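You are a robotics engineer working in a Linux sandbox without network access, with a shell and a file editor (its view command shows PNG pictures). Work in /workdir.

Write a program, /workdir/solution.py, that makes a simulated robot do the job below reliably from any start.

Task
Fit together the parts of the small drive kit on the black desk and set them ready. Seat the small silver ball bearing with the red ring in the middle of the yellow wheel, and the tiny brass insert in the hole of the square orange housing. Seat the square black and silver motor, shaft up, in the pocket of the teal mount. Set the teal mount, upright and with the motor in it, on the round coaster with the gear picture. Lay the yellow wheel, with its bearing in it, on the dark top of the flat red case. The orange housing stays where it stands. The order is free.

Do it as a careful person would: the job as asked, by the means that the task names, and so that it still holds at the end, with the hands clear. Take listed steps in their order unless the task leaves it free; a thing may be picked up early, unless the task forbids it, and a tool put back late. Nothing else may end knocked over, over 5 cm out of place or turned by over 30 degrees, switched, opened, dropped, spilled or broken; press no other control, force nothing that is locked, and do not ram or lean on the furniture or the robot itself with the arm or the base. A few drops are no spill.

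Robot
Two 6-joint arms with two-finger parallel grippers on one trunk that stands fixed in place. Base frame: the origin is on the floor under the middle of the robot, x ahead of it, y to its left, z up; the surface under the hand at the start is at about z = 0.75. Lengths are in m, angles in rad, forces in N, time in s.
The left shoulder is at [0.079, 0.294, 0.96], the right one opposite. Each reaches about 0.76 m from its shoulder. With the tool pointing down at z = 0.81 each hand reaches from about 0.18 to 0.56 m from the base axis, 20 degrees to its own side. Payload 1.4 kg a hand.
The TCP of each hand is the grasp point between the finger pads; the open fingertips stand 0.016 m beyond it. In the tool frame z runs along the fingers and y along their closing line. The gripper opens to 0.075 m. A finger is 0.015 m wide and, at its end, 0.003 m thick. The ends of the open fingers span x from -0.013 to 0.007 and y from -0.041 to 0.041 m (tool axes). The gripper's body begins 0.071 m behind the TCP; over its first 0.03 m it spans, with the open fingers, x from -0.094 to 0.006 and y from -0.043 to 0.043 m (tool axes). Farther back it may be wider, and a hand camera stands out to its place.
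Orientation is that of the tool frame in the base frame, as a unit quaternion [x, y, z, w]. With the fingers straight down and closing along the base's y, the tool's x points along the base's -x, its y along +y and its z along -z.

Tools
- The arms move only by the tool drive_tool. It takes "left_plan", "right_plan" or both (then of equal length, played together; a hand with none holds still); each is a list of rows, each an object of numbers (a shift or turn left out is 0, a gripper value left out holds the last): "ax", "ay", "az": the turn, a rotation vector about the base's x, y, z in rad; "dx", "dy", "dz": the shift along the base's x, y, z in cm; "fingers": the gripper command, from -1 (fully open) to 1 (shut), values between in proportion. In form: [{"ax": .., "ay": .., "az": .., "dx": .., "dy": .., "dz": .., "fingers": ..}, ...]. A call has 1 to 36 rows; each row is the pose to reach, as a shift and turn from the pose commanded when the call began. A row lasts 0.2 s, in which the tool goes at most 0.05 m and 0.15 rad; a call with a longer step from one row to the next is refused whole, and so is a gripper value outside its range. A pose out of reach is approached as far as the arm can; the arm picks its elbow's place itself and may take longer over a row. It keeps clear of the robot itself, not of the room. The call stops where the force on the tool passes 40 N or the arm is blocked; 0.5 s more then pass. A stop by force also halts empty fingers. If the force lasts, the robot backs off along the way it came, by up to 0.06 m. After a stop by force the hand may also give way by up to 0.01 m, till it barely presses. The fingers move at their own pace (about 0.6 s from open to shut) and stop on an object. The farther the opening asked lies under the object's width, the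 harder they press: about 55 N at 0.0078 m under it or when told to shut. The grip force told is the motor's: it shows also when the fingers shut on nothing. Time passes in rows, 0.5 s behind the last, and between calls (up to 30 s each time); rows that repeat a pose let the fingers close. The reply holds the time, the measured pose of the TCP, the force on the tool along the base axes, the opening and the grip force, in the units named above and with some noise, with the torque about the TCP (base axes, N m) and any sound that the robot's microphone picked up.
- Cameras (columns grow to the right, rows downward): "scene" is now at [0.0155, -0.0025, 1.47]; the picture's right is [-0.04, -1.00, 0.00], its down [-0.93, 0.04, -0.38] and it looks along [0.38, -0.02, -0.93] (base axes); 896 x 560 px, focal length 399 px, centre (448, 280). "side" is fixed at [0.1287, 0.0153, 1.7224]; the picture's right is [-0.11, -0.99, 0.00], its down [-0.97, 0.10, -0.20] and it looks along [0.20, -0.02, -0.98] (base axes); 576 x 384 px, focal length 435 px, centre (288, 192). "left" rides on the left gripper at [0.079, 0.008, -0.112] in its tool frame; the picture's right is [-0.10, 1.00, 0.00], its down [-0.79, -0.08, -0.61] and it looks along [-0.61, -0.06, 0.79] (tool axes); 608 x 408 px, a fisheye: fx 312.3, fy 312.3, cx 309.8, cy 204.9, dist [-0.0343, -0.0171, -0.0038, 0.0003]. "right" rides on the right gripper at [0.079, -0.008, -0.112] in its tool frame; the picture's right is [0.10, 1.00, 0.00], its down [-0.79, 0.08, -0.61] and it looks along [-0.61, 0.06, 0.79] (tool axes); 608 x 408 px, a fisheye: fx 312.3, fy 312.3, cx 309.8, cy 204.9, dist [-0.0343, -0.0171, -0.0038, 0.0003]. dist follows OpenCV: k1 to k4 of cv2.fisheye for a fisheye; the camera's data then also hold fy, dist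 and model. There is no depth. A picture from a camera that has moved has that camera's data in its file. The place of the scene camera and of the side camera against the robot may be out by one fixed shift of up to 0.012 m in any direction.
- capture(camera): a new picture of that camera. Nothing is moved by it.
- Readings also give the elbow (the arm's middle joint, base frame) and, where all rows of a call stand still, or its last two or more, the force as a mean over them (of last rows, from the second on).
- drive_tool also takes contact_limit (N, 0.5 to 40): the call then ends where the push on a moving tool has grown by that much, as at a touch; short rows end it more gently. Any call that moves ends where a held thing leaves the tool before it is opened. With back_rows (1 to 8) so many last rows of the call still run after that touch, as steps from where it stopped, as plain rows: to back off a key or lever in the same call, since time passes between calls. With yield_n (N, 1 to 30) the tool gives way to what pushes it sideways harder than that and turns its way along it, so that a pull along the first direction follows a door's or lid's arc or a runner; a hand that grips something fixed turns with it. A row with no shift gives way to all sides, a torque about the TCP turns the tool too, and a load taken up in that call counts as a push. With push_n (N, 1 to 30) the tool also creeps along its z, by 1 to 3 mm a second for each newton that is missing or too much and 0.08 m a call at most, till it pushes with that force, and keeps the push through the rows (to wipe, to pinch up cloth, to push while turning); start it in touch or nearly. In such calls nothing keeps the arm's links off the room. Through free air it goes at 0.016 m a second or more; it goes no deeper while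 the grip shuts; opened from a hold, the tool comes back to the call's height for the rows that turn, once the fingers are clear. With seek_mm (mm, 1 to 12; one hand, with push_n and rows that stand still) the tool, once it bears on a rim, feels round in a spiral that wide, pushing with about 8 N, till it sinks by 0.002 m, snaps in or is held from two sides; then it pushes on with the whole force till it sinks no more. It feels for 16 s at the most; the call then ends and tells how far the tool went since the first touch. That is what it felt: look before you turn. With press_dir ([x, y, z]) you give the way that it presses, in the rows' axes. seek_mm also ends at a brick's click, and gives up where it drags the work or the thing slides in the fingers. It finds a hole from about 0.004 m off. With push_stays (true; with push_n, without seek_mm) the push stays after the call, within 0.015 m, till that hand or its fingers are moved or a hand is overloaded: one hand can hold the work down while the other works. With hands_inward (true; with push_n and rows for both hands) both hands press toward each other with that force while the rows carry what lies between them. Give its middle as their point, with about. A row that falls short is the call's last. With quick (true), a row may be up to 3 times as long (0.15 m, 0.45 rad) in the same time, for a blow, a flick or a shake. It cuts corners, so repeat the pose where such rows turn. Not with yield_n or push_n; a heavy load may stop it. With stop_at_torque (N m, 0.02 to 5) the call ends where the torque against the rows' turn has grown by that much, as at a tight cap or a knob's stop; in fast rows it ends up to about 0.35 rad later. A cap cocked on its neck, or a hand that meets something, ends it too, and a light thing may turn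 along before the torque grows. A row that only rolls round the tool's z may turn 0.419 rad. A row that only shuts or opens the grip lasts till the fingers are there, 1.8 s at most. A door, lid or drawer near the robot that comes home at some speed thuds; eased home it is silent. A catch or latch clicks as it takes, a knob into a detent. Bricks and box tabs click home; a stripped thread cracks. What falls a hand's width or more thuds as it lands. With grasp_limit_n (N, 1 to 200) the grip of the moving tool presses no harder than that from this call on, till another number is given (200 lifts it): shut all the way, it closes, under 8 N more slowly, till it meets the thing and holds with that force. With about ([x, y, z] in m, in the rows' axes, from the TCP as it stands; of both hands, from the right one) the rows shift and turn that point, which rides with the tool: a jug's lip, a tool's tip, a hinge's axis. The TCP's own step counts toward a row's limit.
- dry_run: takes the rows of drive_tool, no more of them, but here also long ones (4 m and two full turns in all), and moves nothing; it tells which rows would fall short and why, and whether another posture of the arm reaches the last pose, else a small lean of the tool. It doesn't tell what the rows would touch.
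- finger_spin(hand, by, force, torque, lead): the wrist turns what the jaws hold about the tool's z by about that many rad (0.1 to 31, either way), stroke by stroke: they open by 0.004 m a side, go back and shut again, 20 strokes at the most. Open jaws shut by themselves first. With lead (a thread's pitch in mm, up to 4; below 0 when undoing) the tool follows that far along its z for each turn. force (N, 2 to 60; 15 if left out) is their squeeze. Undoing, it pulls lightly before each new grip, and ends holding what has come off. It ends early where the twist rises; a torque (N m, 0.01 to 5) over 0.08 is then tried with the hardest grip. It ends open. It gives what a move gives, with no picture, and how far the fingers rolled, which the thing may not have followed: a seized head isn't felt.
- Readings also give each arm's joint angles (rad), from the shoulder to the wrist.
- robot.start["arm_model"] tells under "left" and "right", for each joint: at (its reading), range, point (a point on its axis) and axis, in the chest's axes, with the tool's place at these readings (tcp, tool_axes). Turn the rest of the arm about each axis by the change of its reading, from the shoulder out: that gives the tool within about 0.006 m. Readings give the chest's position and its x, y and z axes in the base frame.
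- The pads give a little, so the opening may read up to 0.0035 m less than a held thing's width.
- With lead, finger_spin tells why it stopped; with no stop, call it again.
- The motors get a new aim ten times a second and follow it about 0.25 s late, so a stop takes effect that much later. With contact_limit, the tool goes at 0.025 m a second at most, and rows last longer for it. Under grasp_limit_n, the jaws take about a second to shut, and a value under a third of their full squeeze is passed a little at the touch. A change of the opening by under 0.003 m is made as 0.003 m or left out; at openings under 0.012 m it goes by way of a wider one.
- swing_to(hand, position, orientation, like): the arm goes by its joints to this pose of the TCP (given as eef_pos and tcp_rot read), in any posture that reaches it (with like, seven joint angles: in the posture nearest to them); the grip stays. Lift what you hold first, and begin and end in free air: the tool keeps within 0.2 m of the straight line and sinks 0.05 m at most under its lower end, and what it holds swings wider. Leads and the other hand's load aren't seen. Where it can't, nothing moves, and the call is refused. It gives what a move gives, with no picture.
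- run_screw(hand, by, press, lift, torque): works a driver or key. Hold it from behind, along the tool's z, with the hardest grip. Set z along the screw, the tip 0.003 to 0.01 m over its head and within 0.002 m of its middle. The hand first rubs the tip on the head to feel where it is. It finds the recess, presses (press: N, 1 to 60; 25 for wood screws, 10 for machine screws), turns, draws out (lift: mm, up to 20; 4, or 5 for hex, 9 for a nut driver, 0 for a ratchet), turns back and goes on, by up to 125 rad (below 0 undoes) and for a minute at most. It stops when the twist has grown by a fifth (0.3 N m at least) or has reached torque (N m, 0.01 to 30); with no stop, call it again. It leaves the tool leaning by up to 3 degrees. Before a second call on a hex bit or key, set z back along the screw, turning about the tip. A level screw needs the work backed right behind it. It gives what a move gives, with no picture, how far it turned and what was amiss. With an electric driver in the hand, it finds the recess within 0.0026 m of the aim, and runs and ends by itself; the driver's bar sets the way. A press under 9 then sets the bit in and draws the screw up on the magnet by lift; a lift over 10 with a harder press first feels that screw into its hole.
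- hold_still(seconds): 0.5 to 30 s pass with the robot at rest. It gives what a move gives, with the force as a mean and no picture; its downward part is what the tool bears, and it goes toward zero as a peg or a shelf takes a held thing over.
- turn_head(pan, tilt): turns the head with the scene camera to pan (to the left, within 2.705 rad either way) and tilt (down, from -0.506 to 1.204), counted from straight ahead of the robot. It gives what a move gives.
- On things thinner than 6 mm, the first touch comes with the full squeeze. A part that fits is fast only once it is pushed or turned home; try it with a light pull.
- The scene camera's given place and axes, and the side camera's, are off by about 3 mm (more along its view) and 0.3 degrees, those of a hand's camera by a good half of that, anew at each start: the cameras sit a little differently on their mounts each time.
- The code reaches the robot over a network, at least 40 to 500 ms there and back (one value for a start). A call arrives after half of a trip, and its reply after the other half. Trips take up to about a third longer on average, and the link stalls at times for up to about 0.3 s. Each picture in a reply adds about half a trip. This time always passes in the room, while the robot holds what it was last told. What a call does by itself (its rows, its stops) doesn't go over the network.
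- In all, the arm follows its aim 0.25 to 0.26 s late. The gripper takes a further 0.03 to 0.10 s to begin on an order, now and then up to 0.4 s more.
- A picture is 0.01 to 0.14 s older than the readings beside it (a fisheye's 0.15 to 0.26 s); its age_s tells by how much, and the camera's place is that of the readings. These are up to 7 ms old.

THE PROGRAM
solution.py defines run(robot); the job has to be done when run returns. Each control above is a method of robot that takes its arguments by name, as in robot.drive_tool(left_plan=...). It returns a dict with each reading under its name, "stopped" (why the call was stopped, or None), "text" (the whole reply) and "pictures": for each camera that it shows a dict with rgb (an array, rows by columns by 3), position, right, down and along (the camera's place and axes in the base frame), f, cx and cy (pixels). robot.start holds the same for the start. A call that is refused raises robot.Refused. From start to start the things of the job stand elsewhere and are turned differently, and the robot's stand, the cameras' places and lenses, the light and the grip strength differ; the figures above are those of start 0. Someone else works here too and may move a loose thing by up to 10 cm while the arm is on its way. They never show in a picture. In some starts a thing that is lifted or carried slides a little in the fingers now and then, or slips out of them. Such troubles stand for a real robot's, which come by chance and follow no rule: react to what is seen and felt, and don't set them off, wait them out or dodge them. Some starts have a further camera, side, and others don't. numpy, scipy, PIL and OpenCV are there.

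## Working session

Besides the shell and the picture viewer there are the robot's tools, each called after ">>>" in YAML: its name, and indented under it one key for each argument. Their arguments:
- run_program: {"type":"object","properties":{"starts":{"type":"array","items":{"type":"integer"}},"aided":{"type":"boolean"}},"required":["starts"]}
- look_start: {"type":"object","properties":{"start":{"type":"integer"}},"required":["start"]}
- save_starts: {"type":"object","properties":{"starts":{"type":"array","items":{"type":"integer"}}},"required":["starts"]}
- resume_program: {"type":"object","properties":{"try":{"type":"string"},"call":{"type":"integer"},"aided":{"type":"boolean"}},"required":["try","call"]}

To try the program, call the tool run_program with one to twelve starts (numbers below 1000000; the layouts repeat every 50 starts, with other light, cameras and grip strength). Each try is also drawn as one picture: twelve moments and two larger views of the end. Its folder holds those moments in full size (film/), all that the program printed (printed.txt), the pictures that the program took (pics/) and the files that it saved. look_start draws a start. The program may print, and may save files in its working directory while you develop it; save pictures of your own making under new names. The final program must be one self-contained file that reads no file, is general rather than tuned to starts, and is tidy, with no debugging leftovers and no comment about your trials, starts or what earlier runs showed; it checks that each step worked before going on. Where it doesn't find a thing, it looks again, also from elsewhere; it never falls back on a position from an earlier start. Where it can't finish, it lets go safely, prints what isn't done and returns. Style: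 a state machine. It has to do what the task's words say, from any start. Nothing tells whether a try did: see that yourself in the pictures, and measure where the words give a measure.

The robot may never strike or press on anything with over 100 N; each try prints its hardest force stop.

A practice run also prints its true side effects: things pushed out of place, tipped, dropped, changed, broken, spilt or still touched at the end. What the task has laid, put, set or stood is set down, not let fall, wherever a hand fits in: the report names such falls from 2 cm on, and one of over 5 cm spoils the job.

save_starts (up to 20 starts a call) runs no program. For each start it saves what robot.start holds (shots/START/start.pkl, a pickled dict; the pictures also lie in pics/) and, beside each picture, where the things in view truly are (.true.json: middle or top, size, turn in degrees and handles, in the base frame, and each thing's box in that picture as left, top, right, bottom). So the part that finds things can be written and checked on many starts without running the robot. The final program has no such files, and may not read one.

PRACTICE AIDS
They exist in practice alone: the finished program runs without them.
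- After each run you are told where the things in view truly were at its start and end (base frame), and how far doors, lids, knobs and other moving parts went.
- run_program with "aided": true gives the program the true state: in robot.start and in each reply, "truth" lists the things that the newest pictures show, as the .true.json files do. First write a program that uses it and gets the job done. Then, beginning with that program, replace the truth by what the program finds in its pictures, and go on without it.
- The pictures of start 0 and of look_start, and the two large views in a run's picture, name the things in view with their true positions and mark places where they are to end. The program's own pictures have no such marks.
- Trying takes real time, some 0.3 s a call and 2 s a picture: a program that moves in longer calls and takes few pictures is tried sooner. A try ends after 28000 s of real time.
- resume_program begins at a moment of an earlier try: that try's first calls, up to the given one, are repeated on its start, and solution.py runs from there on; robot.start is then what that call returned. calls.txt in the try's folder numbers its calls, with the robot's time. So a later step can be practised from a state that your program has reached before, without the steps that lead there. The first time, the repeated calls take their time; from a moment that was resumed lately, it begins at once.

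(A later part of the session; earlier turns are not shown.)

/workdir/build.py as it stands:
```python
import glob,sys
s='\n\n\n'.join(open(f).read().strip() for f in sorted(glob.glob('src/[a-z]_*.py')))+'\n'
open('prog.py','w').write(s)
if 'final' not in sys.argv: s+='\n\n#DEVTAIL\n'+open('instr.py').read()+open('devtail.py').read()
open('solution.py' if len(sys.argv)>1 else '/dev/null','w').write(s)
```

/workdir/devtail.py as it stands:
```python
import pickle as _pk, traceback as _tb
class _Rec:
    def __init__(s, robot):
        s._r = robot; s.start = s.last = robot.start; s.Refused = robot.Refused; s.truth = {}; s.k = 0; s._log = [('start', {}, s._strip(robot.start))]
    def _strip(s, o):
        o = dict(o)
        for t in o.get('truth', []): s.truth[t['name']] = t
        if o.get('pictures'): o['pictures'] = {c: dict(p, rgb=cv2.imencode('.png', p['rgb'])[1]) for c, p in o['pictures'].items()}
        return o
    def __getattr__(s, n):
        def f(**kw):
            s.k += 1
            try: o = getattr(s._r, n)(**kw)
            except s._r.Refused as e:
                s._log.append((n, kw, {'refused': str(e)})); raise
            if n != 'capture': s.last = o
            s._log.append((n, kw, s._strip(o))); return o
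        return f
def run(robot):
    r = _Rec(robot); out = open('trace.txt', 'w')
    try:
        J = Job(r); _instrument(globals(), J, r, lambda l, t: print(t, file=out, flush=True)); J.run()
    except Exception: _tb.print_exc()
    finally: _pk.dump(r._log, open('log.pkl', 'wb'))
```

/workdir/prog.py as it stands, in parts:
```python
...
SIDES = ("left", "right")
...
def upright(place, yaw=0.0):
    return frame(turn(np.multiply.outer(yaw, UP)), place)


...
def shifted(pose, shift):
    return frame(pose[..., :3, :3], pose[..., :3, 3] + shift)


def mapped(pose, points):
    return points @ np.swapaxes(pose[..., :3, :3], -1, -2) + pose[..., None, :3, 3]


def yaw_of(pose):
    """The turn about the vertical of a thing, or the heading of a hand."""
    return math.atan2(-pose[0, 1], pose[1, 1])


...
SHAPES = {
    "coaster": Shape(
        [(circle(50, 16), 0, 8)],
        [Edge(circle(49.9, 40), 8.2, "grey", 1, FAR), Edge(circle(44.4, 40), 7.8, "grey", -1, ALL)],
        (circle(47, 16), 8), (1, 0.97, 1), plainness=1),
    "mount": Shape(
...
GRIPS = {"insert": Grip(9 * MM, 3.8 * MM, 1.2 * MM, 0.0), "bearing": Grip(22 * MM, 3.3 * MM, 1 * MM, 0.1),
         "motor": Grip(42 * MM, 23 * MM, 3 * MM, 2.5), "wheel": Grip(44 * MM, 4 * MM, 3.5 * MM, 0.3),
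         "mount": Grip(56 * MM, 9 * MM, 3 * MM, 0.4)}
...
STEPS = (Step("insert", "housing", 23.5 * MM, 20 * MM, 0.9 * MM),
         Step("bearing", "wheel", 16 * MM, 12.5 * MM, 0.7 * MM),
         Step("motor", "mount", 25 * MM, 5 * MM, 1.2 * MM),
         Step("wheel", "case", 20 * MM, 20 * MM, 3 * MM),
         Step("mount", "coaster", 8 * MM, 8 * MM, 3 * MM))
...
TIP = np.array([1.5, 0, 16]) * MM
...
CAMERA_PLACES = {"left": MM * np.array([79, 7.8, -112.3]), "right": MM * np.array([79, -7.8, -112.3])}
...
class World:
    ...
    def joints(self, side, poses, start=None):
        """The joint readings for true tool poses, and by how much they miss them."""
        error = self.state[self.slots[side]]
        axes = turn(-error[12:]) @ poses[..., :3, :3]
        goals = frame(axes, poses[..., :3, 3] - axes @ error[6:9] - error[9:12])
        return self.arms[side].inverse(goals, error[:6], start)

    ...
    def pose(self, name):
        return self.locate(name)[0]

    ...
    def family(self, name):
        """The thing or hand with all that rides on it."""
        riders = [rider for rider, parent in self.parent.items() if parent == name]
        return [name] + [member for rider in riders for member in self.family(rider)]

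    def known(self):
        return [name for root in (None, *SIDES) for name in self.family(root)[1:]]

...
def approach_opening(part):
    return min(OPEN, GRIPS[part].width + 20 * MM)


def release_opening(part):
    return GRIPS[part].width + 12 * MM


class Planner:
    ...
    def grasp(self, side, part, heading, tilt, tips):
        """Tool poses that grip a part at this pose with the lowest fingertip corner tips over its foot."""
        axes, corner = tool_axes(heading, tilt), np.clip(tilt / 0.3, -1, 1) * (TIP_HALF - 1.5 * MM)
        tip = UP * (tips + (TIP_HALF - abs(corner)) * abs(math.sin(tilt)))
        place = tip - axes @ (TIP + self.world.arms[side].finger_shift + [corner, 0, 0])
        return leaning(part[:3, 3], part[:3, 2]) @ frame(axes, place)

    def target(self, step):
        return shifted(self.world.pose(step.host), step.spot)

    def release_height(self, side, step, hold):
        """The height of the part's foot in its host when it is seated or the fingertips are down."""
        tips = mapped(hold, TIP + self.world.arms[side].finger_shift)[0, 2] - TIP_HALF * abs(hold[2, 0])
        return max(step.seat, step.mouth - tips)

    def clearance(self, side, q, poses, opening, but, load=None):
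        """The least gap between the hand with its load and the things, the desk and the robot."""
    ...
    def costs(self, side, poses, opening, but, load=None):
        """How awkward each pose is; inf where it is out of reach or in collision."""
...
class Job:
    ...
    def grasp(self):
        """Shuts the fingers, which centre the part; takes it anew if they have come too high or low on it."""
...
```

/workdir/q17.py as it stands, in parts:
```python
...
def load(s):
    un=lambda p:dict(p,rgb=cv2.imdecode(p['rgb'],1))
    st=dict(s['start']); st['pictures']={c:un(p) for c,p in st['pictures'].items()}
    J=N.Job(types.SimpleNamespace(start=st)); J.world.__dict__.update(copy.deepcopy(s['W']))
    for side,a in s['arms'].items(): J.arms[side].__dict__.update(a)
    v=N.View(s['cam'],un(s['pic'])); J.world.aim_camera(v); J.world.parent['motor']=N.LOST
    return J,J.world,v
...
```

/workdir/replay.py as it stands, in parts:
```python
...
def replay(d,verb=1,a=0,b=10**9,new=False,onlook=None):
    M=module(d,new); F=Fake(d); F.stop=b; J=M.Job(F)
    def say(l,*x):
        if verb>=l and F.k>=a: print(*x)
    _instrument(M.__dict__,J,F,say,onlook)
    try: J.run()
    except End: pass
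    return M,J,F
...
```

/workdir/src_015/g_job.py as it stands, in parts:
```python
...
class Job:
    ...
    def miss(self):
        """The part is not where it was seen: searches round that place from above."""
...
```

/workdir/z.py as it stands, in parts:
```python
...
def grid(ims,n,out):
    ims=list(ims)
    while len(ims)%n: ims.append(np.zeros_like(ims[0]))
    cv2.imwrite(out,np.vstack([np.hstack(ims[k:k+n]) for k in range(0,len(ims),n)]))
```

```bash
cd /workdir && export OMP_NUM_THREADS=1 OPENBLAS_NUM_THREADS=1; grep -v -E "drive_tool$|capture$" runs/032_start41/calls.txt | cut -c1-200; ls runs/032_start41/pics | head -20; python build.py dev; cat tv.sh; cat instr.py | head -80
```

```text
1 1.2 s turn_head
94 123.4 s hold_still
000_left.json
000_left.png
000_right.json
000_right.png
000_scene.json
000_scene.png
000_side.json
000_side.png
005_scene.json
005_scene.png
008_right.json
008_right.png
011_right.json
011_right.png
013_right.json
013_right.png
016_right.json
016_right.png
018_right.json
018_right.png
#!/bin/bash
# tv.sh RUN from to : trace lines between calls
awk -v a=$2 -v b=$3 '{k=$1; gsub(/\[/,"",k); if (k ~ /^[0-9]+$/) c=k+0; if (c>=a && c<=b) print}' runs/$1/trace.txt | sed 's/ cpu=[0-9]*//; s/  */ /g' | cut -c1-${4:-190}
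_TN={'wheel':'idler wheel','housing':'sensor housing','mount':'motor mount','coaster':'coaster','case':'memory card case','bearing':'ball bearing','insert':'threaded insert','motor':'stepper motor'}
def _instrument(G,J,F,say,onlook=None):
    """G: module globals; F has k, last, truth"""
    import numpy as np, types, time
    M=types.SimpleNamespace(**G); W=J.world
    fm=lambda v:'['+' '.join(f'{x:.1f}' for x in np.ravel(v))+']'
    names=list(M.Job.__dict__); states=names[names.index('begin'):names.index('report')+1]
    for n in states:
        def wrap(n,f):
            def g():
                x=f' {J.plan.side} tilt {np.degrees(J.plan.tilt):.0f} head {np.degrees(J.plan.heading):.0f} cost {J.plan.cost:.2f} -> {J.step.host}' if n=='approach' else ''
                say(0,f'[{F.k} t={F.last["clock"]:.0f} cpu={time.process_time():.0f}] {n} {J.step.part if J.step else ""}{x}')
                return f()
            g.__name__=n
            return g
        setattr(J,n,wrap(n,getattr(J,n)))
    observe=W.observe
    def ob(view,*x,**k):
        s=observe(view,*x,**k); t=f'   {F.k} {view.camera[:5]} '+' '.join((n[:3] if ok else '!'+n[:3].upper()) for n,ok in s.items())
        kn=W.known()
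        if J.step and view.camera in M.SIDES and J.step.part in kn and J.step.host in kn:
            p,h=J.step.part,J.step.host; sd=view.camera; H=W.pose(sd); tip=M.mapped(H,M.TIP+J.arms[sd].finger_shift)[0]
            Rh=M.turn(M.yaw_of(H)*M.UP)
            if W.parent[p]==sd or W.parent[p]==h:
                L=W.relative(p,sd); P=W.pose(p); t+=f' | p-h {fm((P[:3,3]-W.pose(h)[:3,3])@Rh*1000)} lean {fm(np.degrees(P[:3,2]@Rh)[:2])}'
                if M.SHAPES[p].period: t+=f' yaw {np.degrees(M.wrapped(M.yaw_of(P)-M.yaw_of(W.pose(h)),np.pi/2)):.1f}'
                if W.parent[p]==sd: t+=f' in {fm((L[:3,3]-J.arms[sd].finger_shift)*1000)} w {J.arms[sd].opening*1000:.1f}'
                else: t+=f' tip-p {fm((tip-P[:3,3])@Rh*1000)}'
                if _TN[p] in F.truth and _TN[h] in F.truth:
                    T=F.truth[_TN[p]]; t+=f' TRUE {fm((np.array(T["centre"])-[*F.truth[_TN[h]]["centre"][:2],.75+T["size"][2]/2])@Rh*1000)}'
            else: t+=f' | tip-p {fm((tip-W.pose(p)[:3,3])@Rh*1000)} fs {fm(J.arms[sd].finger_shift*1000)}'
        say(1,t)
        if onlook: onlook(M,J,F,s,view)
        return s
    W.observe=ob
    search=W.search
    def se(view,name,*x,**k):
        r=search(view,name,*x,**k)
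        if r[1] is not None and (r[0]>.3 or x[0].reach>.1):
            T=F.truth.get(_TN[name]); say(1,f'     search {name} {r[0]:.2f} {fm(r[1][:3,3]*1000)}'+(f' true {fm(np.array(T["centre"])*1000)}' if T else ''))
        return r
    W.search=se
    for arm in J.arms.values():
        def wrap(arm,name,f):
            def g(*x,**k):
                tip=lambda q:M.mapped(arm.forward(np.array(q))[0],M.TIP)[0]*1000
                p0=tip(arm.q)
                try: f(*x,**k)
                except M.Stopped as e: say(0,f'      {F.k} {name} STOPPED {e}'); raise
                t=f'n{len(x[0])} err {fm(tip(arm.q)-tip(x[0][-1]))}' if name=='follow' else fm(np.array(x[0])*(1 if name=='press' else 1000))
                say(2,f'      {F.k} {name} {t} went {fm(tip(arm.q)-p0)} F{fm(F.last.get(arm.side+"_mean force",F.last[arm.side+"_wrist_force"]))} w {arm.opening*1000:.1f}')
            return g
        for name in ('follow','nudge','grip'):
            setattr(arm,name,wrap(arm,name,getattr(arm,name)))
```

>>> run_program:
  starts: [41]
  aided: true

```text
start 41: the program ran to its end; ended at 322 s after 244 calls; force stops 0; side effects: none; picture: runs/033_start41/film.png
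truly, at the start (base frame, m): ball bearing middle [0.522, 0.077, 0.753], turned 14.0 degrees; idler wheel middle [0.394, 0.096, 0.758], turned -58.0 degrees; sensor housing middle [0.425, 0.002, 0.762], turned -44.0 degrees; stepper motor middle [0.386, -0.253, 0.78], turned 89.0 degrees; motor mount middle [0.466, -0.147, 0.762], turned 146.0 degrees; coaster middle [0.6, -0.07, 0.754], turned 0.0 degrees; memory card case middle [0.643, 0.069, 0.76], turned -177.0 degrees; keyboard enter key middle [0.342, 0.658, 0.772], slid to -0.0 (shut 0.0, open 0.002); keyboard escape key middle [0.368, 0.688, 0.772], slid to -0.0 (shut 0.0, open 0.002); keyboard middle [0.272, 0.71, 0.762], turned -41.0 degrees; keyboard space key middle [0.2, 0.719, 0.772], slid to -0.0 (shut 0.0, open 0.002); mouse mat middle [0.532, 0.37, 0.751], turned -48.0 degrees; computer mouse middle [0.57, 0.41, 0.771], turned -40.0 degrees; keyboard shift key middle [0.133, 0.778, 0.772], slid to -0.0 (shut 0.0, open 0.002); wide monitor power button middle [0.697, 0.521, 0.924], slid to -0.0 (shut 0.0, open 0.002)
truly, at the end (base frame, m): ball bearing middle [0.375, -0.057, 0.766], turned 46.0 degrees; idler wheel middle [0.376, -0.057, 0.758], turned -131.0 degrees; threaded insert middle [0.434, 0.009, 0.774], turned -84.0 degrees; sensor housing middle [0.433, 0.008, 0.762], turned -43.0 degrees; stepper motor middle [0.607, -0.068, 0.793], turned -164.0 degrees; motor mount middle [0.605, -0.067, 0.77], turned -164.0 degrees; coaster middle [0.6, -0.07, 0.754], turned 0.0 degrees; memory card case middle [0.643, 0.069, 0.76], turned -177.0 degrees; keyboard enter key middle [0.342, 0.658, 0.772], slid to -0.0 (shut 0.0, open 0.002); keyboard space key middle [0.2, 0.719, 0.772], slid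 to -0.0 (shut 0.0, open 0.002); keyboard middle [0.272, 0.71, 0.762], turned -41.0 degrees; mouse mat middle [0.532, 0.37, 0.751], turned -48.0 degrees; computer mouse middle [0.57, 0.41, 0.771], turned -40.0 degrees; small printer print head middle [0.61, -0.555, 0.778], slid to 0.0 (shut -0.135, open 0.005)
truly, parts that move: keyboard enter key slides from 0 (shut) to 2 (open) mm: -0 at the start, -0 to -0 on the way, -0 at the end; keyboard escape key slides from 0 (shut) to 2 (open) mm: -0 at the start, -0 to -0 on the way, -0 at the end; keyboard space key slides from 0 (shut) to 2 (open) mm: -0 at the start, -0 to -0 on the way, -0 at the end; keyboard shift key slides from 0 (shut) to 2 (open) mm: -0 at the start, -0 to -0 on the way, -0 at the end; wide monitor power button slides from 0 (shut) to 2 (open) mm: -0 at the start, -0 to -0 on the way, -0 at the end; small printer print head slides from -135 (shut) to 5 (open) mm: 0 at the start, 0 to 0 on the way, 0 at the end; upright monitor power button slides from 0 (shut) to 2 (open) mm: -0 at the start, -0 to -0 on the way, -0 at the end; moon lamp power button slides from 0 (shut) to 2 (open) mm: -0 at the start, -0 to -0 on the way, -0 at the end
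Not done: the wheel is not on the case.
```

```bash
cd /workdir && grep -E '^\[' runs/033_start41/trace.txt | cut -c1-120 | grep -v -E 'close_in|grasp|lower|align'; cat show.py | head -40; cat replay.py; cat t6.py
```

```text
[0 t=0 cpu=0] begin 
[4 t=7 cpu=3] choose 
[4 t=7 cpu=3] approach insert right tilt 38 head 45 cost 1.23 -> housing
[42 t=55 cpu=4] carry insert
[51 t=65 cpu=5] gauge insert
[65 t=78 cpu=6] release insert
[69 t=84 cpu=6] check insert
[75 t=93 cpu=7] survey insert
[77 t=99 cpu=7] choose insert
[77 t=99 cpu=7] approach bearing left tilt 0 head -135 cost 0.38 -> wheel
[95 t=124 cpu=8] carry bearing
[107 t=141 cpu=9] gauge bearing
[122 t=156 cpu=10] release bearing
[126 t=161 cpu=10] check bearing
[130 t=166 cpu=10] survey bearing
[132 t=171 cpu=10] choose bearing
[132 t=171 cpu=10] approach motor right tilt 0 head -1 cost 0.21 -> mount
[145 t=186 cpu=11] carry motor
[161 t=203 cpu=12] release motor
[168 t=212 cpu=12] check motor
[172 t=217 cpu=13] survey motor
[174 t=221 cpu=13] choose motor
[174 t=221 cpu=14] approach mount right tilt 30 head 325 cost 0.85 -> coaster
[186 t=238 cpu=15] carry mount
[201 t=255 cpu=16] release mount
[205 t=260 cpu=16] check mount
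[209 t=267 cpu=16] survey mount
[211 t=273 cpu=16] choose mount
[211 t=273 cpu=18] make_way wheel
[211 t=273 cpu=18] approach wheel left tilt 0 head -45 cost 0.25 -> None
[224 t=290 cpu=18] carry wheel
[234 t=305 cpu=19] release wheel
[238 t=310 cpu=19] check wheel
[242 t=316 cpu=20] survey wheel
[244 t=322 cpu=20] choose wheel
[244 t=322 cpu=21] make_way wheel
[244 t=322 cpu=21] report wheel
"""show.py RUNDIR calls,.. [radius] [--new] [--raw]: crops round the fingertips with the fitted model"""
import sys; from replay import *; from z import *
A=[x for x in sys.argv[1:] if not x.startswith('--')]
ks=[int(x) for x in A[1].split(',')]; r=int(A[2]) if len(A)>2 else 70; ims={}
def on(M,J,F,s,v):
    if F.k in ks:
        z=1 if r==0 else 3
        im=overlay(M,J.world,v,z) if '--raw' not in sys.argv else cv2.resize(v.rgb[...,::-1].astype(np.uint8),None,fx=z,fy=z,interpolation=cv2.INTER_CUBIC)
        if r:
            c=v.project(M.mapped(J.world.pose(v.camera),M.TIP)[0] if v.camera in M.SIDES else J.world.pose(J.step.part)[:3,3])*z; im=cv2.copyMakeBorder(im,600,600,600,600,0); x,y=int(c[0])+600,int(c[1])+600
            im=cv2.resize(im[y-r*z:y+r*z,x-r*z:x+r*z],(450,450),interpolation=cv2.INTER_AREA)
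        else: im=cv2.resize(im,(608,408))
        cv2.putText(im,str(F.k),(4,18),0,.6,(255,255,255),1); ims[F.k]=im
replay(A[0],-1,0,max(ks),'--new' in sys.argv,on)
grid(list(ims.values()),min(len(ims),4 if r else 3),'v/a.png')
"""replay.py RUNDIR [verbosity] [from call] [to call]: replays a logged run through the run's own solution.py (or --new: prog.py)"""
import sys,pickle,cv2,numpy as np,types,time
from instr import _instrument,_TN as TN
np.set_printoptions(precision=1,suppress=True,linewidth=220)
class End(BaseException): pass
class Fake:
    class Refused(Exception): pass
    def __init__(s,d):
        s.log=pickle.load(open(d+'/log.pkl','rb')); s.k=0; s.truth={}; s.start=s.un(s.log[0][2]); s.last=s.start; s.stop=10**9; s.hook=None
    def un(s,o):
        o=dict(o)
        if o.get('pictures'): o['pictures']={c:dict(p,rgb=cv2.imdecode(p['rgb'],1)) for c,p in o['pictures'].items()}
        for t in o.get('truth',[]): s.truth[t['name']]=t
        return o
    def __getattr__(s,n):
        def f(**kw):
            s.k+=1
            if s.k>=len(s.log) or s.k>s.stop: raise End()
            m,_,o=s.log[s.k]
            if m!=n: print('DIVERGED',s.k,m,n); raise End()
            if 'refused' in o: print('REFUSED',o['refused']); raise s.Refused(o['refused'])
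            if n!='capture': s.last=o
            return s.un(o)
        return f
def module(d,new=False):
    src=open('prog.py' if new else d+'/solution.py').read().split('#DEVTAIL')[0]
    M=types.ModuleType('M'); sys.modules['M']=M; exec(compile(src,'prog.py' if new else d+'/solution.py','exec'),M.__dict__); return M
def overlay(M,W,v,z=2):
    im=cv2.resize(v.rgb[...,::-1].astype(np.uint8),None,fx=z,fy=z,interpolation=cv2.INTER_CUBIC)
    for n in W.known():
        o=W.outline(v,n)
        if len(o.index)<2: continue
        off,st=v.edges(M.SHAPES[n],o,2)
        for u,a,b in zip(o.pixels,off,st): cv2.circle(im,tuple(np.rint(((u+.5)*z-.5)*8).astype(int)),9,(0,255,0) if b>0 and abs(a)<.8 else (255,0,255),-1,cv2.LINE_AA,3)
    return im
def replay(d,verb=1,a=0,b=10**9,new=False,onlook=None):
    M=module(d,new); F=Fake(d); F.stop=b; J=M.Job(F)
    def say(l,*x):
        if verb>=l and F.k>=a: print(*x)
    _instrument(M.__dict__,J,F,say,onlook)
    try: J.run()
    except End: pass
    return M,J,F
if __name__=='__main__':
    A=[x for x in sys.argv[1:] if x!='--new']
    replay(A[0],*map(int,A[1:]),new='--new' in sys.argv)
from prog import *; from tr import *; from t_search import TN,R; import time,sys
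for i in range(int(sys.argv[1]),int(sys.argv[2])):
    r=R(); r.start=start(i); J=Job(r); T=truth(i); W=J.world
    if 'mouse mat' not in T or any(TN[n] not in T for n in SHAPES if n!='insert'): print(i,'missing'); continue
    for n in SHAPES:
        if TN[n] in T: W.put(n,upright([*T[TN[n]]['centre'][:2],.75],np.radians(T[TN[n]]['yaw'])),[0]*6)
    J.planner.lamp=np.array([*T['mouse mat']['centre'][:2],LAMP_HEIGHT])+[.253,-.555,0]
    J.planner.back=J.planner.lamp[0]-.045; out=[]; t0=time.time()
    for s in STEPS:
        if s.part not in W.local: out.append(' '*22); continue
        p=J.planner.plan(s); x=''
        if p:
            J.step,J.plan,J.arm=s,p,J.arms[p.side]
            J.arm.q=W.joints(p.side,frame(tool_axes(0,0),J.PARK[p.side]))[0]
            path=J.planner.swing(p.side,J.over_part(HOVER-GRIPS[s.part].tips)); sh=eased(len(path))[:,None]; st=J.arm.q+sh*(path[-1]-J.arm.q)
            g0,g1=[J.planner.clearance(p.side,q,W.hand(p.side,q),OPEN,()).min()*1000 for q in(st,path)]
            J.arm.q=W.joints(p.side,J.over_part(0))[0]; e0=J.arm.q[2]; W.attach(s.part,p.side); J.arm.opening=GRIPS[s.part].width
            J.arm.q=W.joints(p.side,shifted(J.hand(),14*MM*UP))[0]
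            w=J.planner.way(p.side,s,J.hold(),J.hand()); J.yaw=w.yaw; g=J.over_host(s.mouth+14*MM); rt=w.corners
            x=f' h{np.degrees(wrapped(p.heading)):.0f}>{np.degrees(yaw_of(g)):.0f}'+(f' G{g0:.0f}/{g1:.0f}' if g0<15 else '')
        out.append(f'{s.part[:3]} '+(f'{p.side[0]}{np.degrees(p.tilt):3.0f} c{p.cost:.1f}' if p else 'NONE    ')+x)
        W.put(s.part,upright([0,0,s.seat]),[0]*6,s.host)
    print(i,f'L{J.planner.lamp[0]:.2f}',' | '.join(out),f'{time.time()-t0:.0f}s',flush=True)
```

```bash
cd /workdir && export OMP_NUM_THREADS=1 OPENBLAS_NUM_THREADS=1; cat > q21.py <<'E'
from replay import *
M,J,F=replay('runs/033_start41',-1,0,int(sys.argv[1]))
W,P=J.world,J.planner; np.set_printoptions(precision=3,suppress=True,linewidth=200)
print('lamp',P.lamp,'back',P.back)
for n in W.known(): print(n,W.pose(n)[:3,3],W.parent[n])
step=M.STEPS[3]; part=W.pose('wheel'); tg=P.target(step)
for side in M.SIDES:
  arm=W.arms[side]; print(side,'err',W.state[W.slots[side]][:9], 'low',arm.low,'high',arm.high)
  for tilt in (25,30,34,38,42,46):
    t=np.radians(tilt)
    hold=np.linalg.inv(part)@P.grasp(side,part,np.array(0.),t,M.GRIPS['wheel'].tips)
    for height in (P.release_height(side,step,hold),step.mouth+P.ABOVE):
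        poses=M.upright(tg[:3,3]+M.UP*height,P.HEADINGS); q,miss=W.joints(side,poses@hold)
        gap=P.clearance(side,q,poses@hold,M.release_opening('wheel'),W.family('wheel')+['case'],M.mapped(poses,M.SHAPES['wheel'].base))
        mar=np.minimum(q-arm.low,arm.high-q).min(1); k=np.lexsort((-mar,miss.round(4)))[:2]
        print('  ',tilt,f'h{height*1000:.0f}',*[f'| yaw {np.degrees(M.yaw_of((poses@hold)[i])):.0f} miss {miss[i]*1000:.1f} mar {mar[i]:.2f} gap {gap[i]*1000:.0f} q{q[i].round(2)}' for i in k])
    poses=P.grasp(side,part,P.HEADINGS,t,M.GRIPS['wheel'].tips); op=M.approach_opening('wheel')
    c=np.maximum(P.costs(side,poses,op,()),P.costs(side,M.shifted(poses,35*M.MM*M.UP),op,()))
    print('     pick',np.degrees(P.HEADINGS[np.isfinite(c)]),c[np.isfinite(c)])
E
timeout 500 python q21.py 211
```

```text
lamp [ 0.79  -0.192  0.928] back 0.7450000000000002
coaster [ 0.606 -0.08   0.75 ] None
mount [ 0.612 -0.078  0.758] coaster
motor [ 0.614 -0.078  0.763] mount
wheel [0.402 0.089 0.75 ] None
bearing [0.402 0.089 0.763] wheel
housing [0.44 0.   0.75] None
insert [0.44  0.001 0.77 ] housing
case [0.652 0.059 0.75 ] None
left err [ 0.018 -0.021  0.011 -0.081  0.009 -0.011 -0.001 -0.002  0.004] low [-2.573 -1.526  0.6   -1.526  0.045 -2.049] high [3.009 2.049 3.044 1.526 3.097 2.049]
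   25 h20 | yaw -15 miss 32.2 mar 0.00 gap 36 q[0.37 1.3  0.6  0.73 1.61 0.12] | yaw -30 miss 32.7 mar 0.00 gap 30 q[ 0.36  1.3   0.6   0.73  1.5  -0.12]
   25 h34 | yaw -15 miss 33.2 mar 0.00 gap 36 q[0.37 1.27 0.6  0.75 1.61 0.12] | yaw -30 miss 33.6 mar 0.00 gap 30 q[ 0.36  1.27  0.6   0.75  1.5  -0.12]
     pick [-135. -120. -105.  -90.  -75.  -60.  -45.  -30.  -15.    0.   15.   30.   45.   60.   75.] [0.472 0.34  0.299 0.214 0.237 0.221 0.161 0.207 0.212 0.174 0.242 0.271 0.258 0.351 1.217]
   30 h20 | yaw -15 miss 20.4 mar 0.00 gap 47 q[0.37 1.3  0.6  0.71 1.62 0.12] | yaw -30 miss 20.9 mar 0.00 gap 40 q[ 0.35  1.3   0.6   0.7   1.49 -0.12]
   30 h34 | yaw -15 miss 21.3 mar 0.00 gap 47 q[0.37 1.28 0.6  0.73 1.62 0.12] | yaw -30 miss 21.8 mar 0.00 gap 40 q[ 0.35  1.28  0.6   0.72  1.49 -0.12]
     pick [-135. -120. -105.  -90.  -75.  -60.  -45.  -30.  -15.    0.   15.   30.   45.   60.] [1.035 0.349 0.302 0.216 0.238 0.22  0.161 0.208 0.211 0.174 0.243 0.272 0.263 0.361]
   34 h20 | yaw -15 miss 11.0 mar 0.00 gap 54 q[0.38 1.31 0.6  0.69 1.63 0.12] | yaw -30 miss 11.5 mar 0.00 gap 48 q[ 0.35  1.31  0.6   0.68  1.47 -0.12]
   34 h34 | yaw -15 miss 11.9 mar 0.00 gap 56 q[0.38 1.28 0.6  0.71 1.63 0.12] | yaw -30 miss 12.4 mar 0.00 gap 48 q[ 0.35  1.28  0.6   0.71  1.47 -0.11]
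     pick [-135. -120. -105.  -90.  -75.  -60.  -45.  -30.  -15.    0.   15.   30.   45.   60.] [1.52  0.353 0.306 0.218 0.236 0.219 0.161 0.205 0.21  0.174 0.241 0.274 0.268 0.366]
   38 h20 | yaw -15 miss 1.6 mar 0.00 gap 55 q[0.38 1.31 0.6  0.67 1.64 0.12] | yaw -30 miss 2.1 mar 0.00 gap 55 q[ 0.34  1.31  0.6   0.66  1.46 -0.11]
   38 h34 | yaw -15 miss 2.5 mar 0.00 gap 59 q[0.38 1.28 0.6  0.69 1.64 0.12] | yaw -30 miss 3.0 mar 0.00 gap 56 q[ 0.34  1.28  0.6   0.68  1.46 -0.11]
     pick [-120. -105.  -90.  -75.  -60.  -45.  -30.  -15.    0.   15.   30.   45.   60.] [0.36  0.309 0.219 0.235 0.218 0.161 0.204 0.209 0.174 0.24  0.275 0.273 0.373]
   42 h20 | yaw -15 miss 0.0 mar 0.23 gap 44 q[0.38 1.21 0.83 0.48 1.65 0.12] | yaw -30 miss 0.0 mar 0.21 gap 44 q[ 0.34  1.22  0.81  0.49  1.45 -0.11]
   42 h34 | yaw -15 miss 0.0 mar 0.21 gap 58 q[0.38 1.19 0.81 0.51 1.65 0.12] | yaw -30 miss 0.0 mar 0.19 gap 58 q[ 0.34  1.2   0.79  0.52  1.45 -0.11]
     pick [-120. -105.  -90.  -75.  -60.  -45.  -30.  -15.    0.   15.   30.   45.   60.] [0.368 0.313 0.221 0.234 0.216 0.161 0.203 0.208 0.174 0.239 0.276 0.279 0.382]
   46 h20 | yaw -15 miss 0.0 mar 0.41 gap 34 q[0.39 1.14 1.01 0.29 1.66 0.11] | yaw -30 miss 0.0 mar 0.40 gap 34 q[ 0.34  1.15  1.    0.3   1.44 -0.1 ]
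   46 h34 | yaw -15 miss 0.0 mar 0.40 gap 48 q[0.39 1.12 1.   0.33 1.66 0.11] | yaw -30 miss 0.0 mar 0.39 gap 48 q[ 0.34  1.12  0.99  0.34  1.44 -0.1 ]
     pick [-120. -105.  -90.  -75.  -60.  -45.  -30.  -15.    0.   15.   30.   45.   60.] [0.377 0.317 0.222 0.232 0.215 0.161 0.202 0.207 0.173 0.238 0.276 0.285 0.873]
right err [-0.004  0.002 -0.001 -0.015  0.035 -0.033  0.001 -0.    -0.001] low [-2.573 -1.526  0.6   -1.526  0.045 -2.049] high [3.009 2.049 3.044 1.526 3.097 2.049]
   25 h20 | yaw 30 miss 57.1 mar 0.00 gap 30 q[0.55 1.32 0.6  0.49 1.54 0.06] | yaw 45 miss 57.8 mar 0.00 gap 28 q[ 0.54  1.32  0.6   0.49  1.43 -0.17]
   25 h34 | yaw 30 miss 57.7 mar 0.00 gap 30 q[0.55 1.3  0.6  0.51 1.54 0.06] | yaw 45 miss 58.5 mar 0.00 gap 28 q[ 0.54  1.3   0.6   0.51  1.43 -0.17]
     pick [-30. -15.   0.  15.  30.  45.  60.  75.  90. 105. 120. 135.] [0.349 0.277 0.198 0.226 0.215 0.159 0.208 0.217 0.181 0.252 0.286 0.933]
   30 h20 | yaw 30 miss 45.5 mar 0.00 gap 37 q[0.55 1.33 0.6  0.46 1.55 0.06] | yaw 45 miss 46.6 mar 0.00 gap 25 q[ 0.53  1.33  0.6   0.46  1.41 -0.16]
   30 h34 | yaw 30 miss 46.2 mar 0.00 gap 40 q[0.55 1.3  0.6  0.48 1.55 0.06] | yaw 45 miss 47.2 mar 0.00 gap 36 q[ 0.53  1.3   0.6   0.48  1.41 -0.16]
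     pick [-30. -15.   0.  15.  30.  45.  60.  75.  90. 105. 120. 135.] [0.342 0.277 0.198 0.227 0.213 0.159 0.209 0.215 0.181 0.254 0.287 1.1  ]
   34 h20 | yaw 30 miss 36.3 mar 0.00 gap 33 q[0.55 1.33 0.6  0.43 1.55 0.06] | yaw 45 miss 37.6 mar 0.00 gap 15 q[ 0.53  1.33  0.6   0.44  1.4  -0.16]
   34 h34 | yaw 30 miss 36.9 mar 0.00 gap 36 q[0.55 1.31 0.6  0.46 1.55 0.06] | yaw 45 miss 38.2 mar 0.00 gap 29 q[ 0.53  1.31  0.6   0.46  1.4  -0.16]
     pick [-30. -15.   0.  15.  30.  45.  60.  75.  90. 105. 120. 135.] [0.338 0.278 0.198 0.224 0.212 0.159 0.206 0.214 0.181 0.252 0.288 1.358]
   38 h20 | yaw 30 miss 27.2 mar 0.00 gap 28 q[0.55 1.34 0.6  0.41 1.55 0.06] | yaw 45 miss 28.8 mar 0.00 gap 9 q[ 0.52  1.34  0.6   0.42  1.38 -0.16]
   38 h34 | yaw 30 miss 27.7 mar 0.00 gap 35 q[0.55 1.31 0.6  0.43 1.55 0.06] | yaw 45 miss 29.3 mar 0.00 gap 19 q[ 0.52  1.31  0.6   0.44  1.38 -0.15]
     pick [-30. -15.   0.  15.  30.  45.  60.  75.  90. 105. 120.] [0.339 0.278 0.198 0.222 0.211 0.159 0.205 0.213 0.18  0.251 0.289]
   42 h20 | yaw 30 miss 18.1 mar 0.00 gap 26 q[0.55 1.34 0.6  0.38 1.55 0.06] | yaw 45 miss 19.9 mar 0.00 gap 10 q[ 0.52  1.34  0.6   0.39  1.36 -0.15]
   42 h34 | yaw 30 miss 18.6 mar 0.00 gap 27 q[0.55 1.32 0.6  0.41 1.55 0.06] | yaw 45 miss 20.5 mar 0.00 gap 12 q[ 0.52  1.32  0.6   0.41  1.36 -0.15]
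     pick [-30. -15.   0.  15.  30.  45.  60.  75.  90. 105. 120.] [0.343 0.278 0.197 0.221 0.21  0.159 0.204 0.211 0.18  0.643 0.682]
   46 h20 | yaw 30 miss 9.0 mar 0.00 gap 16 q[0.55 1.35 0.6  0.36 1.55 0.06] | yaw 45 miss 11.2 mar 0.00 gap 3 q[ 0.51  1.35  0.6   0.36  1.34 -0.15]
   46 h34 | yaw 30 miss 9.5 mar 0.00 gap 26 q[0.55 1.32 0.6  0.38 1.55 0.06] | yaw 45 miss 11.7 mar 0.00 gap 13 q[ 0.51  1.33  0.6   0.38  1.34 -0.15]
     pick [-30. -15.   0.  15.  30.  45.  60.  75.  90. 120.] [0.35  0.277 0.197 0.218 0.208 0.159 0.203 0.21  0.179 0.71 ]
```

```bash
cd /workdir && export OMP_NUM_THREADS=1 OPENBLAS_NUM_THREADS=1; cat > q22.py <<'E'
"""q22.py RUNDIR a b: TCP poses from the pictures of a run without log"""
import sys,glob,json,numpy as np
from prog import *
d=sys.argv[1]; a,b=int(sys.argv[2]),int(sys.argv[3])
T={int(l.split()[0]):l.split()[1] for l in open(d+'/calls.txt') if l[0].isdigit()}
for f in sorted(glob.glob(d+'/pics/*.json')):
    k,c=f.split('/')[-1][:-5].split('_'); k=int(k)
    if not a<=k<=b: continue
    if c not in SIDES: print(k,T.get(k-1),c); continue
    j=json.load(open(f)); R=np.array([j[x] for x in('right','down','along')]).T; s=1 if c=='right' else -1
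    Rm=np.array([[.1*s,1,0],[-.79,.08*s,-.61],[-.61,.06*s,.79]]).T; Rt=R@np.linalg.inv(Rm); p=np.array(j['position'])-Rt@CAMERA_PLACES[c]
    print(k,T.get(k-1),c,(1000*(p+Rt@TIP)).round(0),'tilt',np.degrees(np.arccos(min(1,-Rt[2,2]))).round(0),'head',np.degrees(math.atan2(-Rt[0,1],Rt[1,1])).round(0))
E
python q22.py runs/032_start41 1 140
```

```text
5 6.6 scene
8 17.1 right [606.  -2. 842.] tilt 38.0 head 44.0
11 20.8 right [608.   3. 795.] tilt 38.0 head 44.0
13 22.4 right [607.   2. 769.] tilt 38.0 head 44.0
16 23.6 right [608.   3. 758.] tilt 38.0 head 44.0
18 25.5 right [608.   2. 759.] tilt 38.0 head 44.0
20 27.5 right [608.   2. 768.] tilt 38.0 head 44.0
21 28.9 scene
26 37.1 right [425.   3. 797.] tilt 38.0 head 44.0
28 38.8 right [423.   4. 788.] tilt 38.0 head 44.0
30 40.4 right [423.   4. 788.] tilt 38.0 head 44.0
32 43.1 right [423.   3. 786.] tilt 38.0 head 44.0
38 47.7 right [421.  10. 781.] tilt 38.0 head 44.0
41 50.9 right [420.   9. 790.] tilt 38.0 head 44.0
43 52.8 right [425.   5. 790.] tilt 38.0 head 44.0
45 54.3 right [428.   3. 787.] tilt 38.0 head 44.0
47 56.4 right [426.   4. 785.] tilt 38.0 head 44.0
50 60.4 right [424.   2. 777.] tilt 37.0 head 44.0
56 73.4 right [425.   4. 795.] tilt 38.0 head 44.0
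60 83.7 right [425.  39. 843.] tilt 21.0 head 67.0
62 85.6 right [462.   3. 842.] tilt 18.0 head -2.0
65 89.7 scene
68 92.6 left [500.  74. 826.] tilt 5.0 head -133.0
71 96.8 left [522.  83. 783.] tilt 5.0 head -134.0
80 108.2 left [529.  85. 762.] tilt 3.0 head -134.0
88 118.2 left [526.  86. 753.] tilt 5.0 head -133.0
97 124.6 left [528.  84. 749.] tilt 4.0 head -133.0
105 133.3 left [531.  83. 753.] tilt 3.0 head -133.0
109 137.3 left [530.  84. 751.] tilt 3.0 head -133.0
111 140.2 left [532.  82. 755.] tilt 3.0 head -133.0
113 141.6 left [533.  81. 756.] tilt 2.0 head -133.0
122 161.7 left [528.  79. 750.] tilt 3.0 head -133.0
128 166.9 left [530.  78. 751.] tilt 3.0 head -133.0
132 170.8 left [530.  79. 751.] tilt 3.0 head -133.0
134 172.8 left [531.  79. 752.] tilt 3.0 head -134.0
```

>>> save_starts:
  starts: [40,41,42,43,44,45,46,47,48,49]

```text
shots/40: start.pkl, pics/000_scene.true.json, pics/000_right.true.json, pics/000_left.true.json, pics/000_side.true.json
shots/41: start.pkl, pics/000_scene.true.json, pics/000_right.true.json, pics/000_left.true.json, pics/000_side.true.json
shots/42: start.pkl, pics/000_scene.true.json, pics/000_right.true.json, pics/000_left.true.json, pics/000_side.true.json
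shots/43: start.pkl, pics/000_scene.true.json, pics/000_right.true.json, pics/000_left.true.json, pics/000_side.true.json
shots/44: start.pkl, pics/000_scene.true.json, pics/000_right.true.json, pics/000_left.true.json, pics/000_side.true.json
shots/45: start.pkl, pics/000_scene.true.json, pics/000_right.true.json, pics/000_left.true.json, pics/000_side.true.json
shots/46: start.pkl, pics/000_scene.true.json, pics/000_right.true.json, pics/000_left.true.json, pics/000_side.true.json
shots/47: start.pkl, pics/000_scene.true.json, pics/000_right.true.json, pics/000_left.true.json, pics/000_side.true.json
shots/48: start.pkl, pics/000_scene.true.json, pics/000_right.true.json, pics/000_left.true.json, pics/000_side.true.json
shots/49: start.pkl, pics/000_scene.true.json, pics/000_right.true.json, pics/000_left.true.json, pics/000_side.true.json
```

```bash
cd /workdir && export OMP_NUM_THREADS=1 OPENBLAS_NUM_THREADS=1; cat pic.py; sed -n 60,135p runs/032_start41/calls.txt | tr '\n' ';'; python q22.py runs/032_start41 134 200; ./tv.sh 033_start41 77 96
```

```text
"""pic.py RUN:k,k.. RUN:k ... [cols]: raw pictures from logs"""
import sys; from replay import *; from z import *
ims=[]; cols=3
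for a in sys.argv[1:]:
    if ':' not in a: cols=int(a); continue
    d,ks=a.split(':'); F=Fake('runs/'+d)
    for k in map(int,ks.split(',')):
        for c,p in F.un(F.log[k][2])['pictures'].items():
            im=np.ascontiguousarray(p['rgb'][...,::-1])
            if c=='scene': im=im[90:90+340,200:200+506]
            im=cv2.resize(im,(608,408)); cv2.putText(im,f'{d[-8:]} {k}',(4,18),0,.6,(255,255,255),1); ims.append(im)
grid(ims,min(cols,len(ims)),'v/a.png')
60 83.8 s capture;61 85.6 s drive_tool;62 87.0 s drive_tool;63 88.4 s drive_tool;64 89.7 s drive_tool;65 91.1 s drive_tool;66 92.5 s drive_tool;67 92.6 s capture;68 94.0 s drive_tool;69 95.4 s drive_tool;70 96.8 s drive_tool;71 98.2 s drive_tool;72 99.6 s drive_tool;73 100.9 s drive_tool;74 101.0 s capture;75 102.6 s drive_tool;76 104.0 s drive_tool;77 105.3 s drive_tool;78 106.8 s drive_tool;79 108.2 s drive_tool;80 109.7 s drive_tool;81 109.8 s capture;82 111.3 s drive_tool;83 112.7 s drive_tool;84 114.0 s drive_tool;85 115.4 s drive_tool;86 116.8 s drive_tool;87 118.2 s drive_tool;88 118.2 s capture;89 119.7 s drive_tool;90 121.1 s drive_tool;91 121.1 s capture;92 122.2 s drive_tool;93 122.3 s capture;94 123.4 s hold_still;95 123.4 s capture;96 124.6 s drive_tool;97 125.9 s drive_tool;98 127.1 s drive_tool;99 128.2 s drive_tool;100 129.4 s drive_tool;101 130.6 s drive_tool;102 131.7 s drive_tool;103 131.8 s capture;104 133.3 s drive_tool;105 134.7 s drive_tool;106 135.8 s drive_tool;107 137.2 s drive_tool;108 137.3 s capture;109 138.8 s drive_tool;110 140.2 s drive_tool;111 141.5 s drive_tool;112 141.6 s capture;113 142.7 s drive_tool;114 142.8 s capture;115 143.9 s drive_tool;116 145.4 s drive_tool;117 147.0 s drive_tool;118 149.2 s drive_tool;119 155.9 s drive_tool;120 156.0 s capture;121 161.7 s drive_tool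;122 161.7 s capture;123 162.9 s drive_tool;124 165.1 s drive_tool;125 165.1 s capture;126 166.8 s drive_tool;127 166.9 s capture;128 168.5 s drive_tool;129 169.6 s drive_tool;130 169.7 s capture;131 170.8 s drive_tool;132 170.8 s capture;133 172.8 s drive_tool;134 172.8 s capture;135 173.1 s capture;134 172.8 left [531.  79. 752.] tilt 3.0 head -134.0
142 183.1 scene
144 184.6 left [532.  81. 843.] tilt 16.0 head -43.0
148 188.6 left [528.  76. 783.] tilt 15.0 head -43.0
150 190.3 left [527.  76. 759.] tilt 15.0 head -43.0
153 193.5 left [527.  76. 750.] tilt 15.0 head -44.0
155 195.5 left [528.  76. 749.] tilt 15.0 head -44.0
157 196.7 left [526.  77. 759.] tilt 15.0 head -43.0
158 198.0 scene
161 201.9 left [397. 100. 781.] tilt 14.0 head -29.0
163 204.1 left [395. 102. 772.] tilt 13.0 head -29.0
166 211.7 left [396. 103. 770.] tilt 13.0 head -29.0
171 217.7 left [401. 108. 765.] tilt 13.0 head -29.0
173 219.5 left [402. 108. 776.] tilt 13.0 head -29.0
175 221.3 left [398. 105. 775.] tilt 13.0 head -29.0
178 223.0 left [395. 103. 770.] tilt 13.0 head -29.0
181 225.2 left [396. 102. 762.] tilt 13.0 head -29.0
186 234.0 left [399. 101. 782.] tilt 13.0 head -29.0
190 237.8 left [426.  95. 837.] tilt 17.0 head -67.0
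192 240.9 scene
194 242.1 right [ 386. -251.  841.] tilt 0.0 head -4.0
197 246.3 right [ 384. -252.  816.] tilt 0.0 head -3.0
199 248.6 right [ 384. -252.  794.] tilt 0.0 head -3.0
 77 scene coa mou whe hou !INS cas mot bea
[77 t=99] choose insert
[77 t=99] approach bearing left tilt 0 head -135 cost 0.38 -> wheel
 78 follow n18 err [-3.7 2.1 -3.6] went [251.5 -345.5 -139.8] F[-9.2 5.6 -0.4] w 75.0
 79 left coa whe hou ins cas bea | tip-p [25.5 -12.8 74.5] fs [-1.5 -0.8 0.6]
 80 grip [42.0] went [0.8 0.2 2.7] F[-2.2 1.6 0.4] w 42.0
 81 follow n6 err [0.1 -1.9 1.8] went [23.9 7.9 -39.8] F[-2.9 1.7 1.8] w 42.0
 82 left coa whe hou ins cas bea | tip-p [4.5 -2.4 38.3] fs [-1.5 -0.8 0.6]
 83 follow n4 err [-0.4 0.1 -3.1] went [3.4 2.1 -27.7] F[3.5 -1.6 1.0] w 42.0
 84 follow n3 err [-0.8 -0.1 1.0] went [-0.3 -0.1 5.4] F[9.4 -4.9 -1.5] w 42.0
 85 left coa whe cas bea | tip-p [0.4 -2.0 16.1] fs [-1.5 -0.8 0.6]
[85 t=112] close_in bearing
 86 follow n3 err [0.8 -0.2 1.9] went [1.7 -0.9 -11.1] F[-3.0 0.7 2.1] w 42.0
 87 nudge [-0.0 -0.0 -2.0] went [0.2 -0.0 -0.3] F[-2.3 0.8 2.8] w 42.0
 88 nudge [-0.0 -0.0 -1.7] went [-0.9 0.3 -3.4] F[-1.3 0.5 0.4] w 42.0
 89 follow n3 err [1.0 -0.1 -0.7] went [0.5 -0.2 0.3] F[-1.2 0.3 0.7] w 42.0
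 90 follow n3 err [0.1 -0.3 -1.3] went [-1.1 -0.2 0.0] F[2.3 -0.7 -0.7] w 42.0
 91 follow n3 err [0.2 -0.0 -0.5] went [0.2 0.3 1.4] F[-0.3 0.3 -1.7] w 42.0
 92 left coa whe cas bea | tip-p [0.4 -0.1 3.7] fs [-1.5 -0.8 0.6]
[92 t=120] grasp bearing
 93 grip [0.0] went [-0.6 -0.1 -0.2] F[-2.8 2.0 0.0] w 20.7
 94 left coa whe cas bea | p-h [-76.6 105.1 0.2] lean [-0.0 -0.1] in [2.1 -0.2 19.5] w 20.7 TRUE [-77.2 103.9 0.5]
 95 follow n5 err [-0.1 0.1 -3.5] went [-0.1 0.0 10.5] F[3.2 -1.5 -2.9] w 20.7
[95 t=124] carry bearing
 96 left coa whe cas bea | p-h [-76.1 103.8 10.1] lean [-0.2 0.3] in [1.9 -0.3 19.7] w 20.7 TRUE [-77.2 102.5 10.5]
```

```bash
cd /workdir && export OMP_NUM_THREADS=1 OPENBLAS_NUM_THREADS=1; cat runs/032_start41/pics/088_left.json; cat > pic2.py <<'E'
"""pic2.py RUN k,k [cols] [crop]: pictures from a run's pics folder"""
import sys,glob,cv2; from z import *
ims=[]
for k in sys.argv[2].split(','):
    f=glob.glob(f'runs/{sys.argv[1]}/pics/{int(k):03d}_*.png')[0]; im=cv2.imread(f)
    if 'scene' in f: im=im[90:90+340,200:200+506]
    elif len(sys.argv)>4: im=im[60:290,150:490]
    im=cv2.resize(im,(456,306)); cv2.putText(im,k,(4,18),0,.6,(255,255,255),1); ims.append(im)
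grid(ims,int(sys.argv[3]) if len(sys.argv)>3 else 3,'v/a.png')
E
python pic2.py 032_start41 68,71,80,88,97,105,111,122,134 3 c
```

```text
{"position": [0.5962, 0.133, 0.8773], "right": [0.6573, -0.7485, -0.0877], "down": [-0.5363, -0.5464, 0.6433], "along": [-0.5294, -0.3759, -0.7605], "f": 312.3, "cx": 309.8, "cy": 204.9, "fy": 312.3, "dist": [-0.0343, -0.0171, -0.0038, 0.0003], "model": "fisheye", "age_s": 0.245}
```

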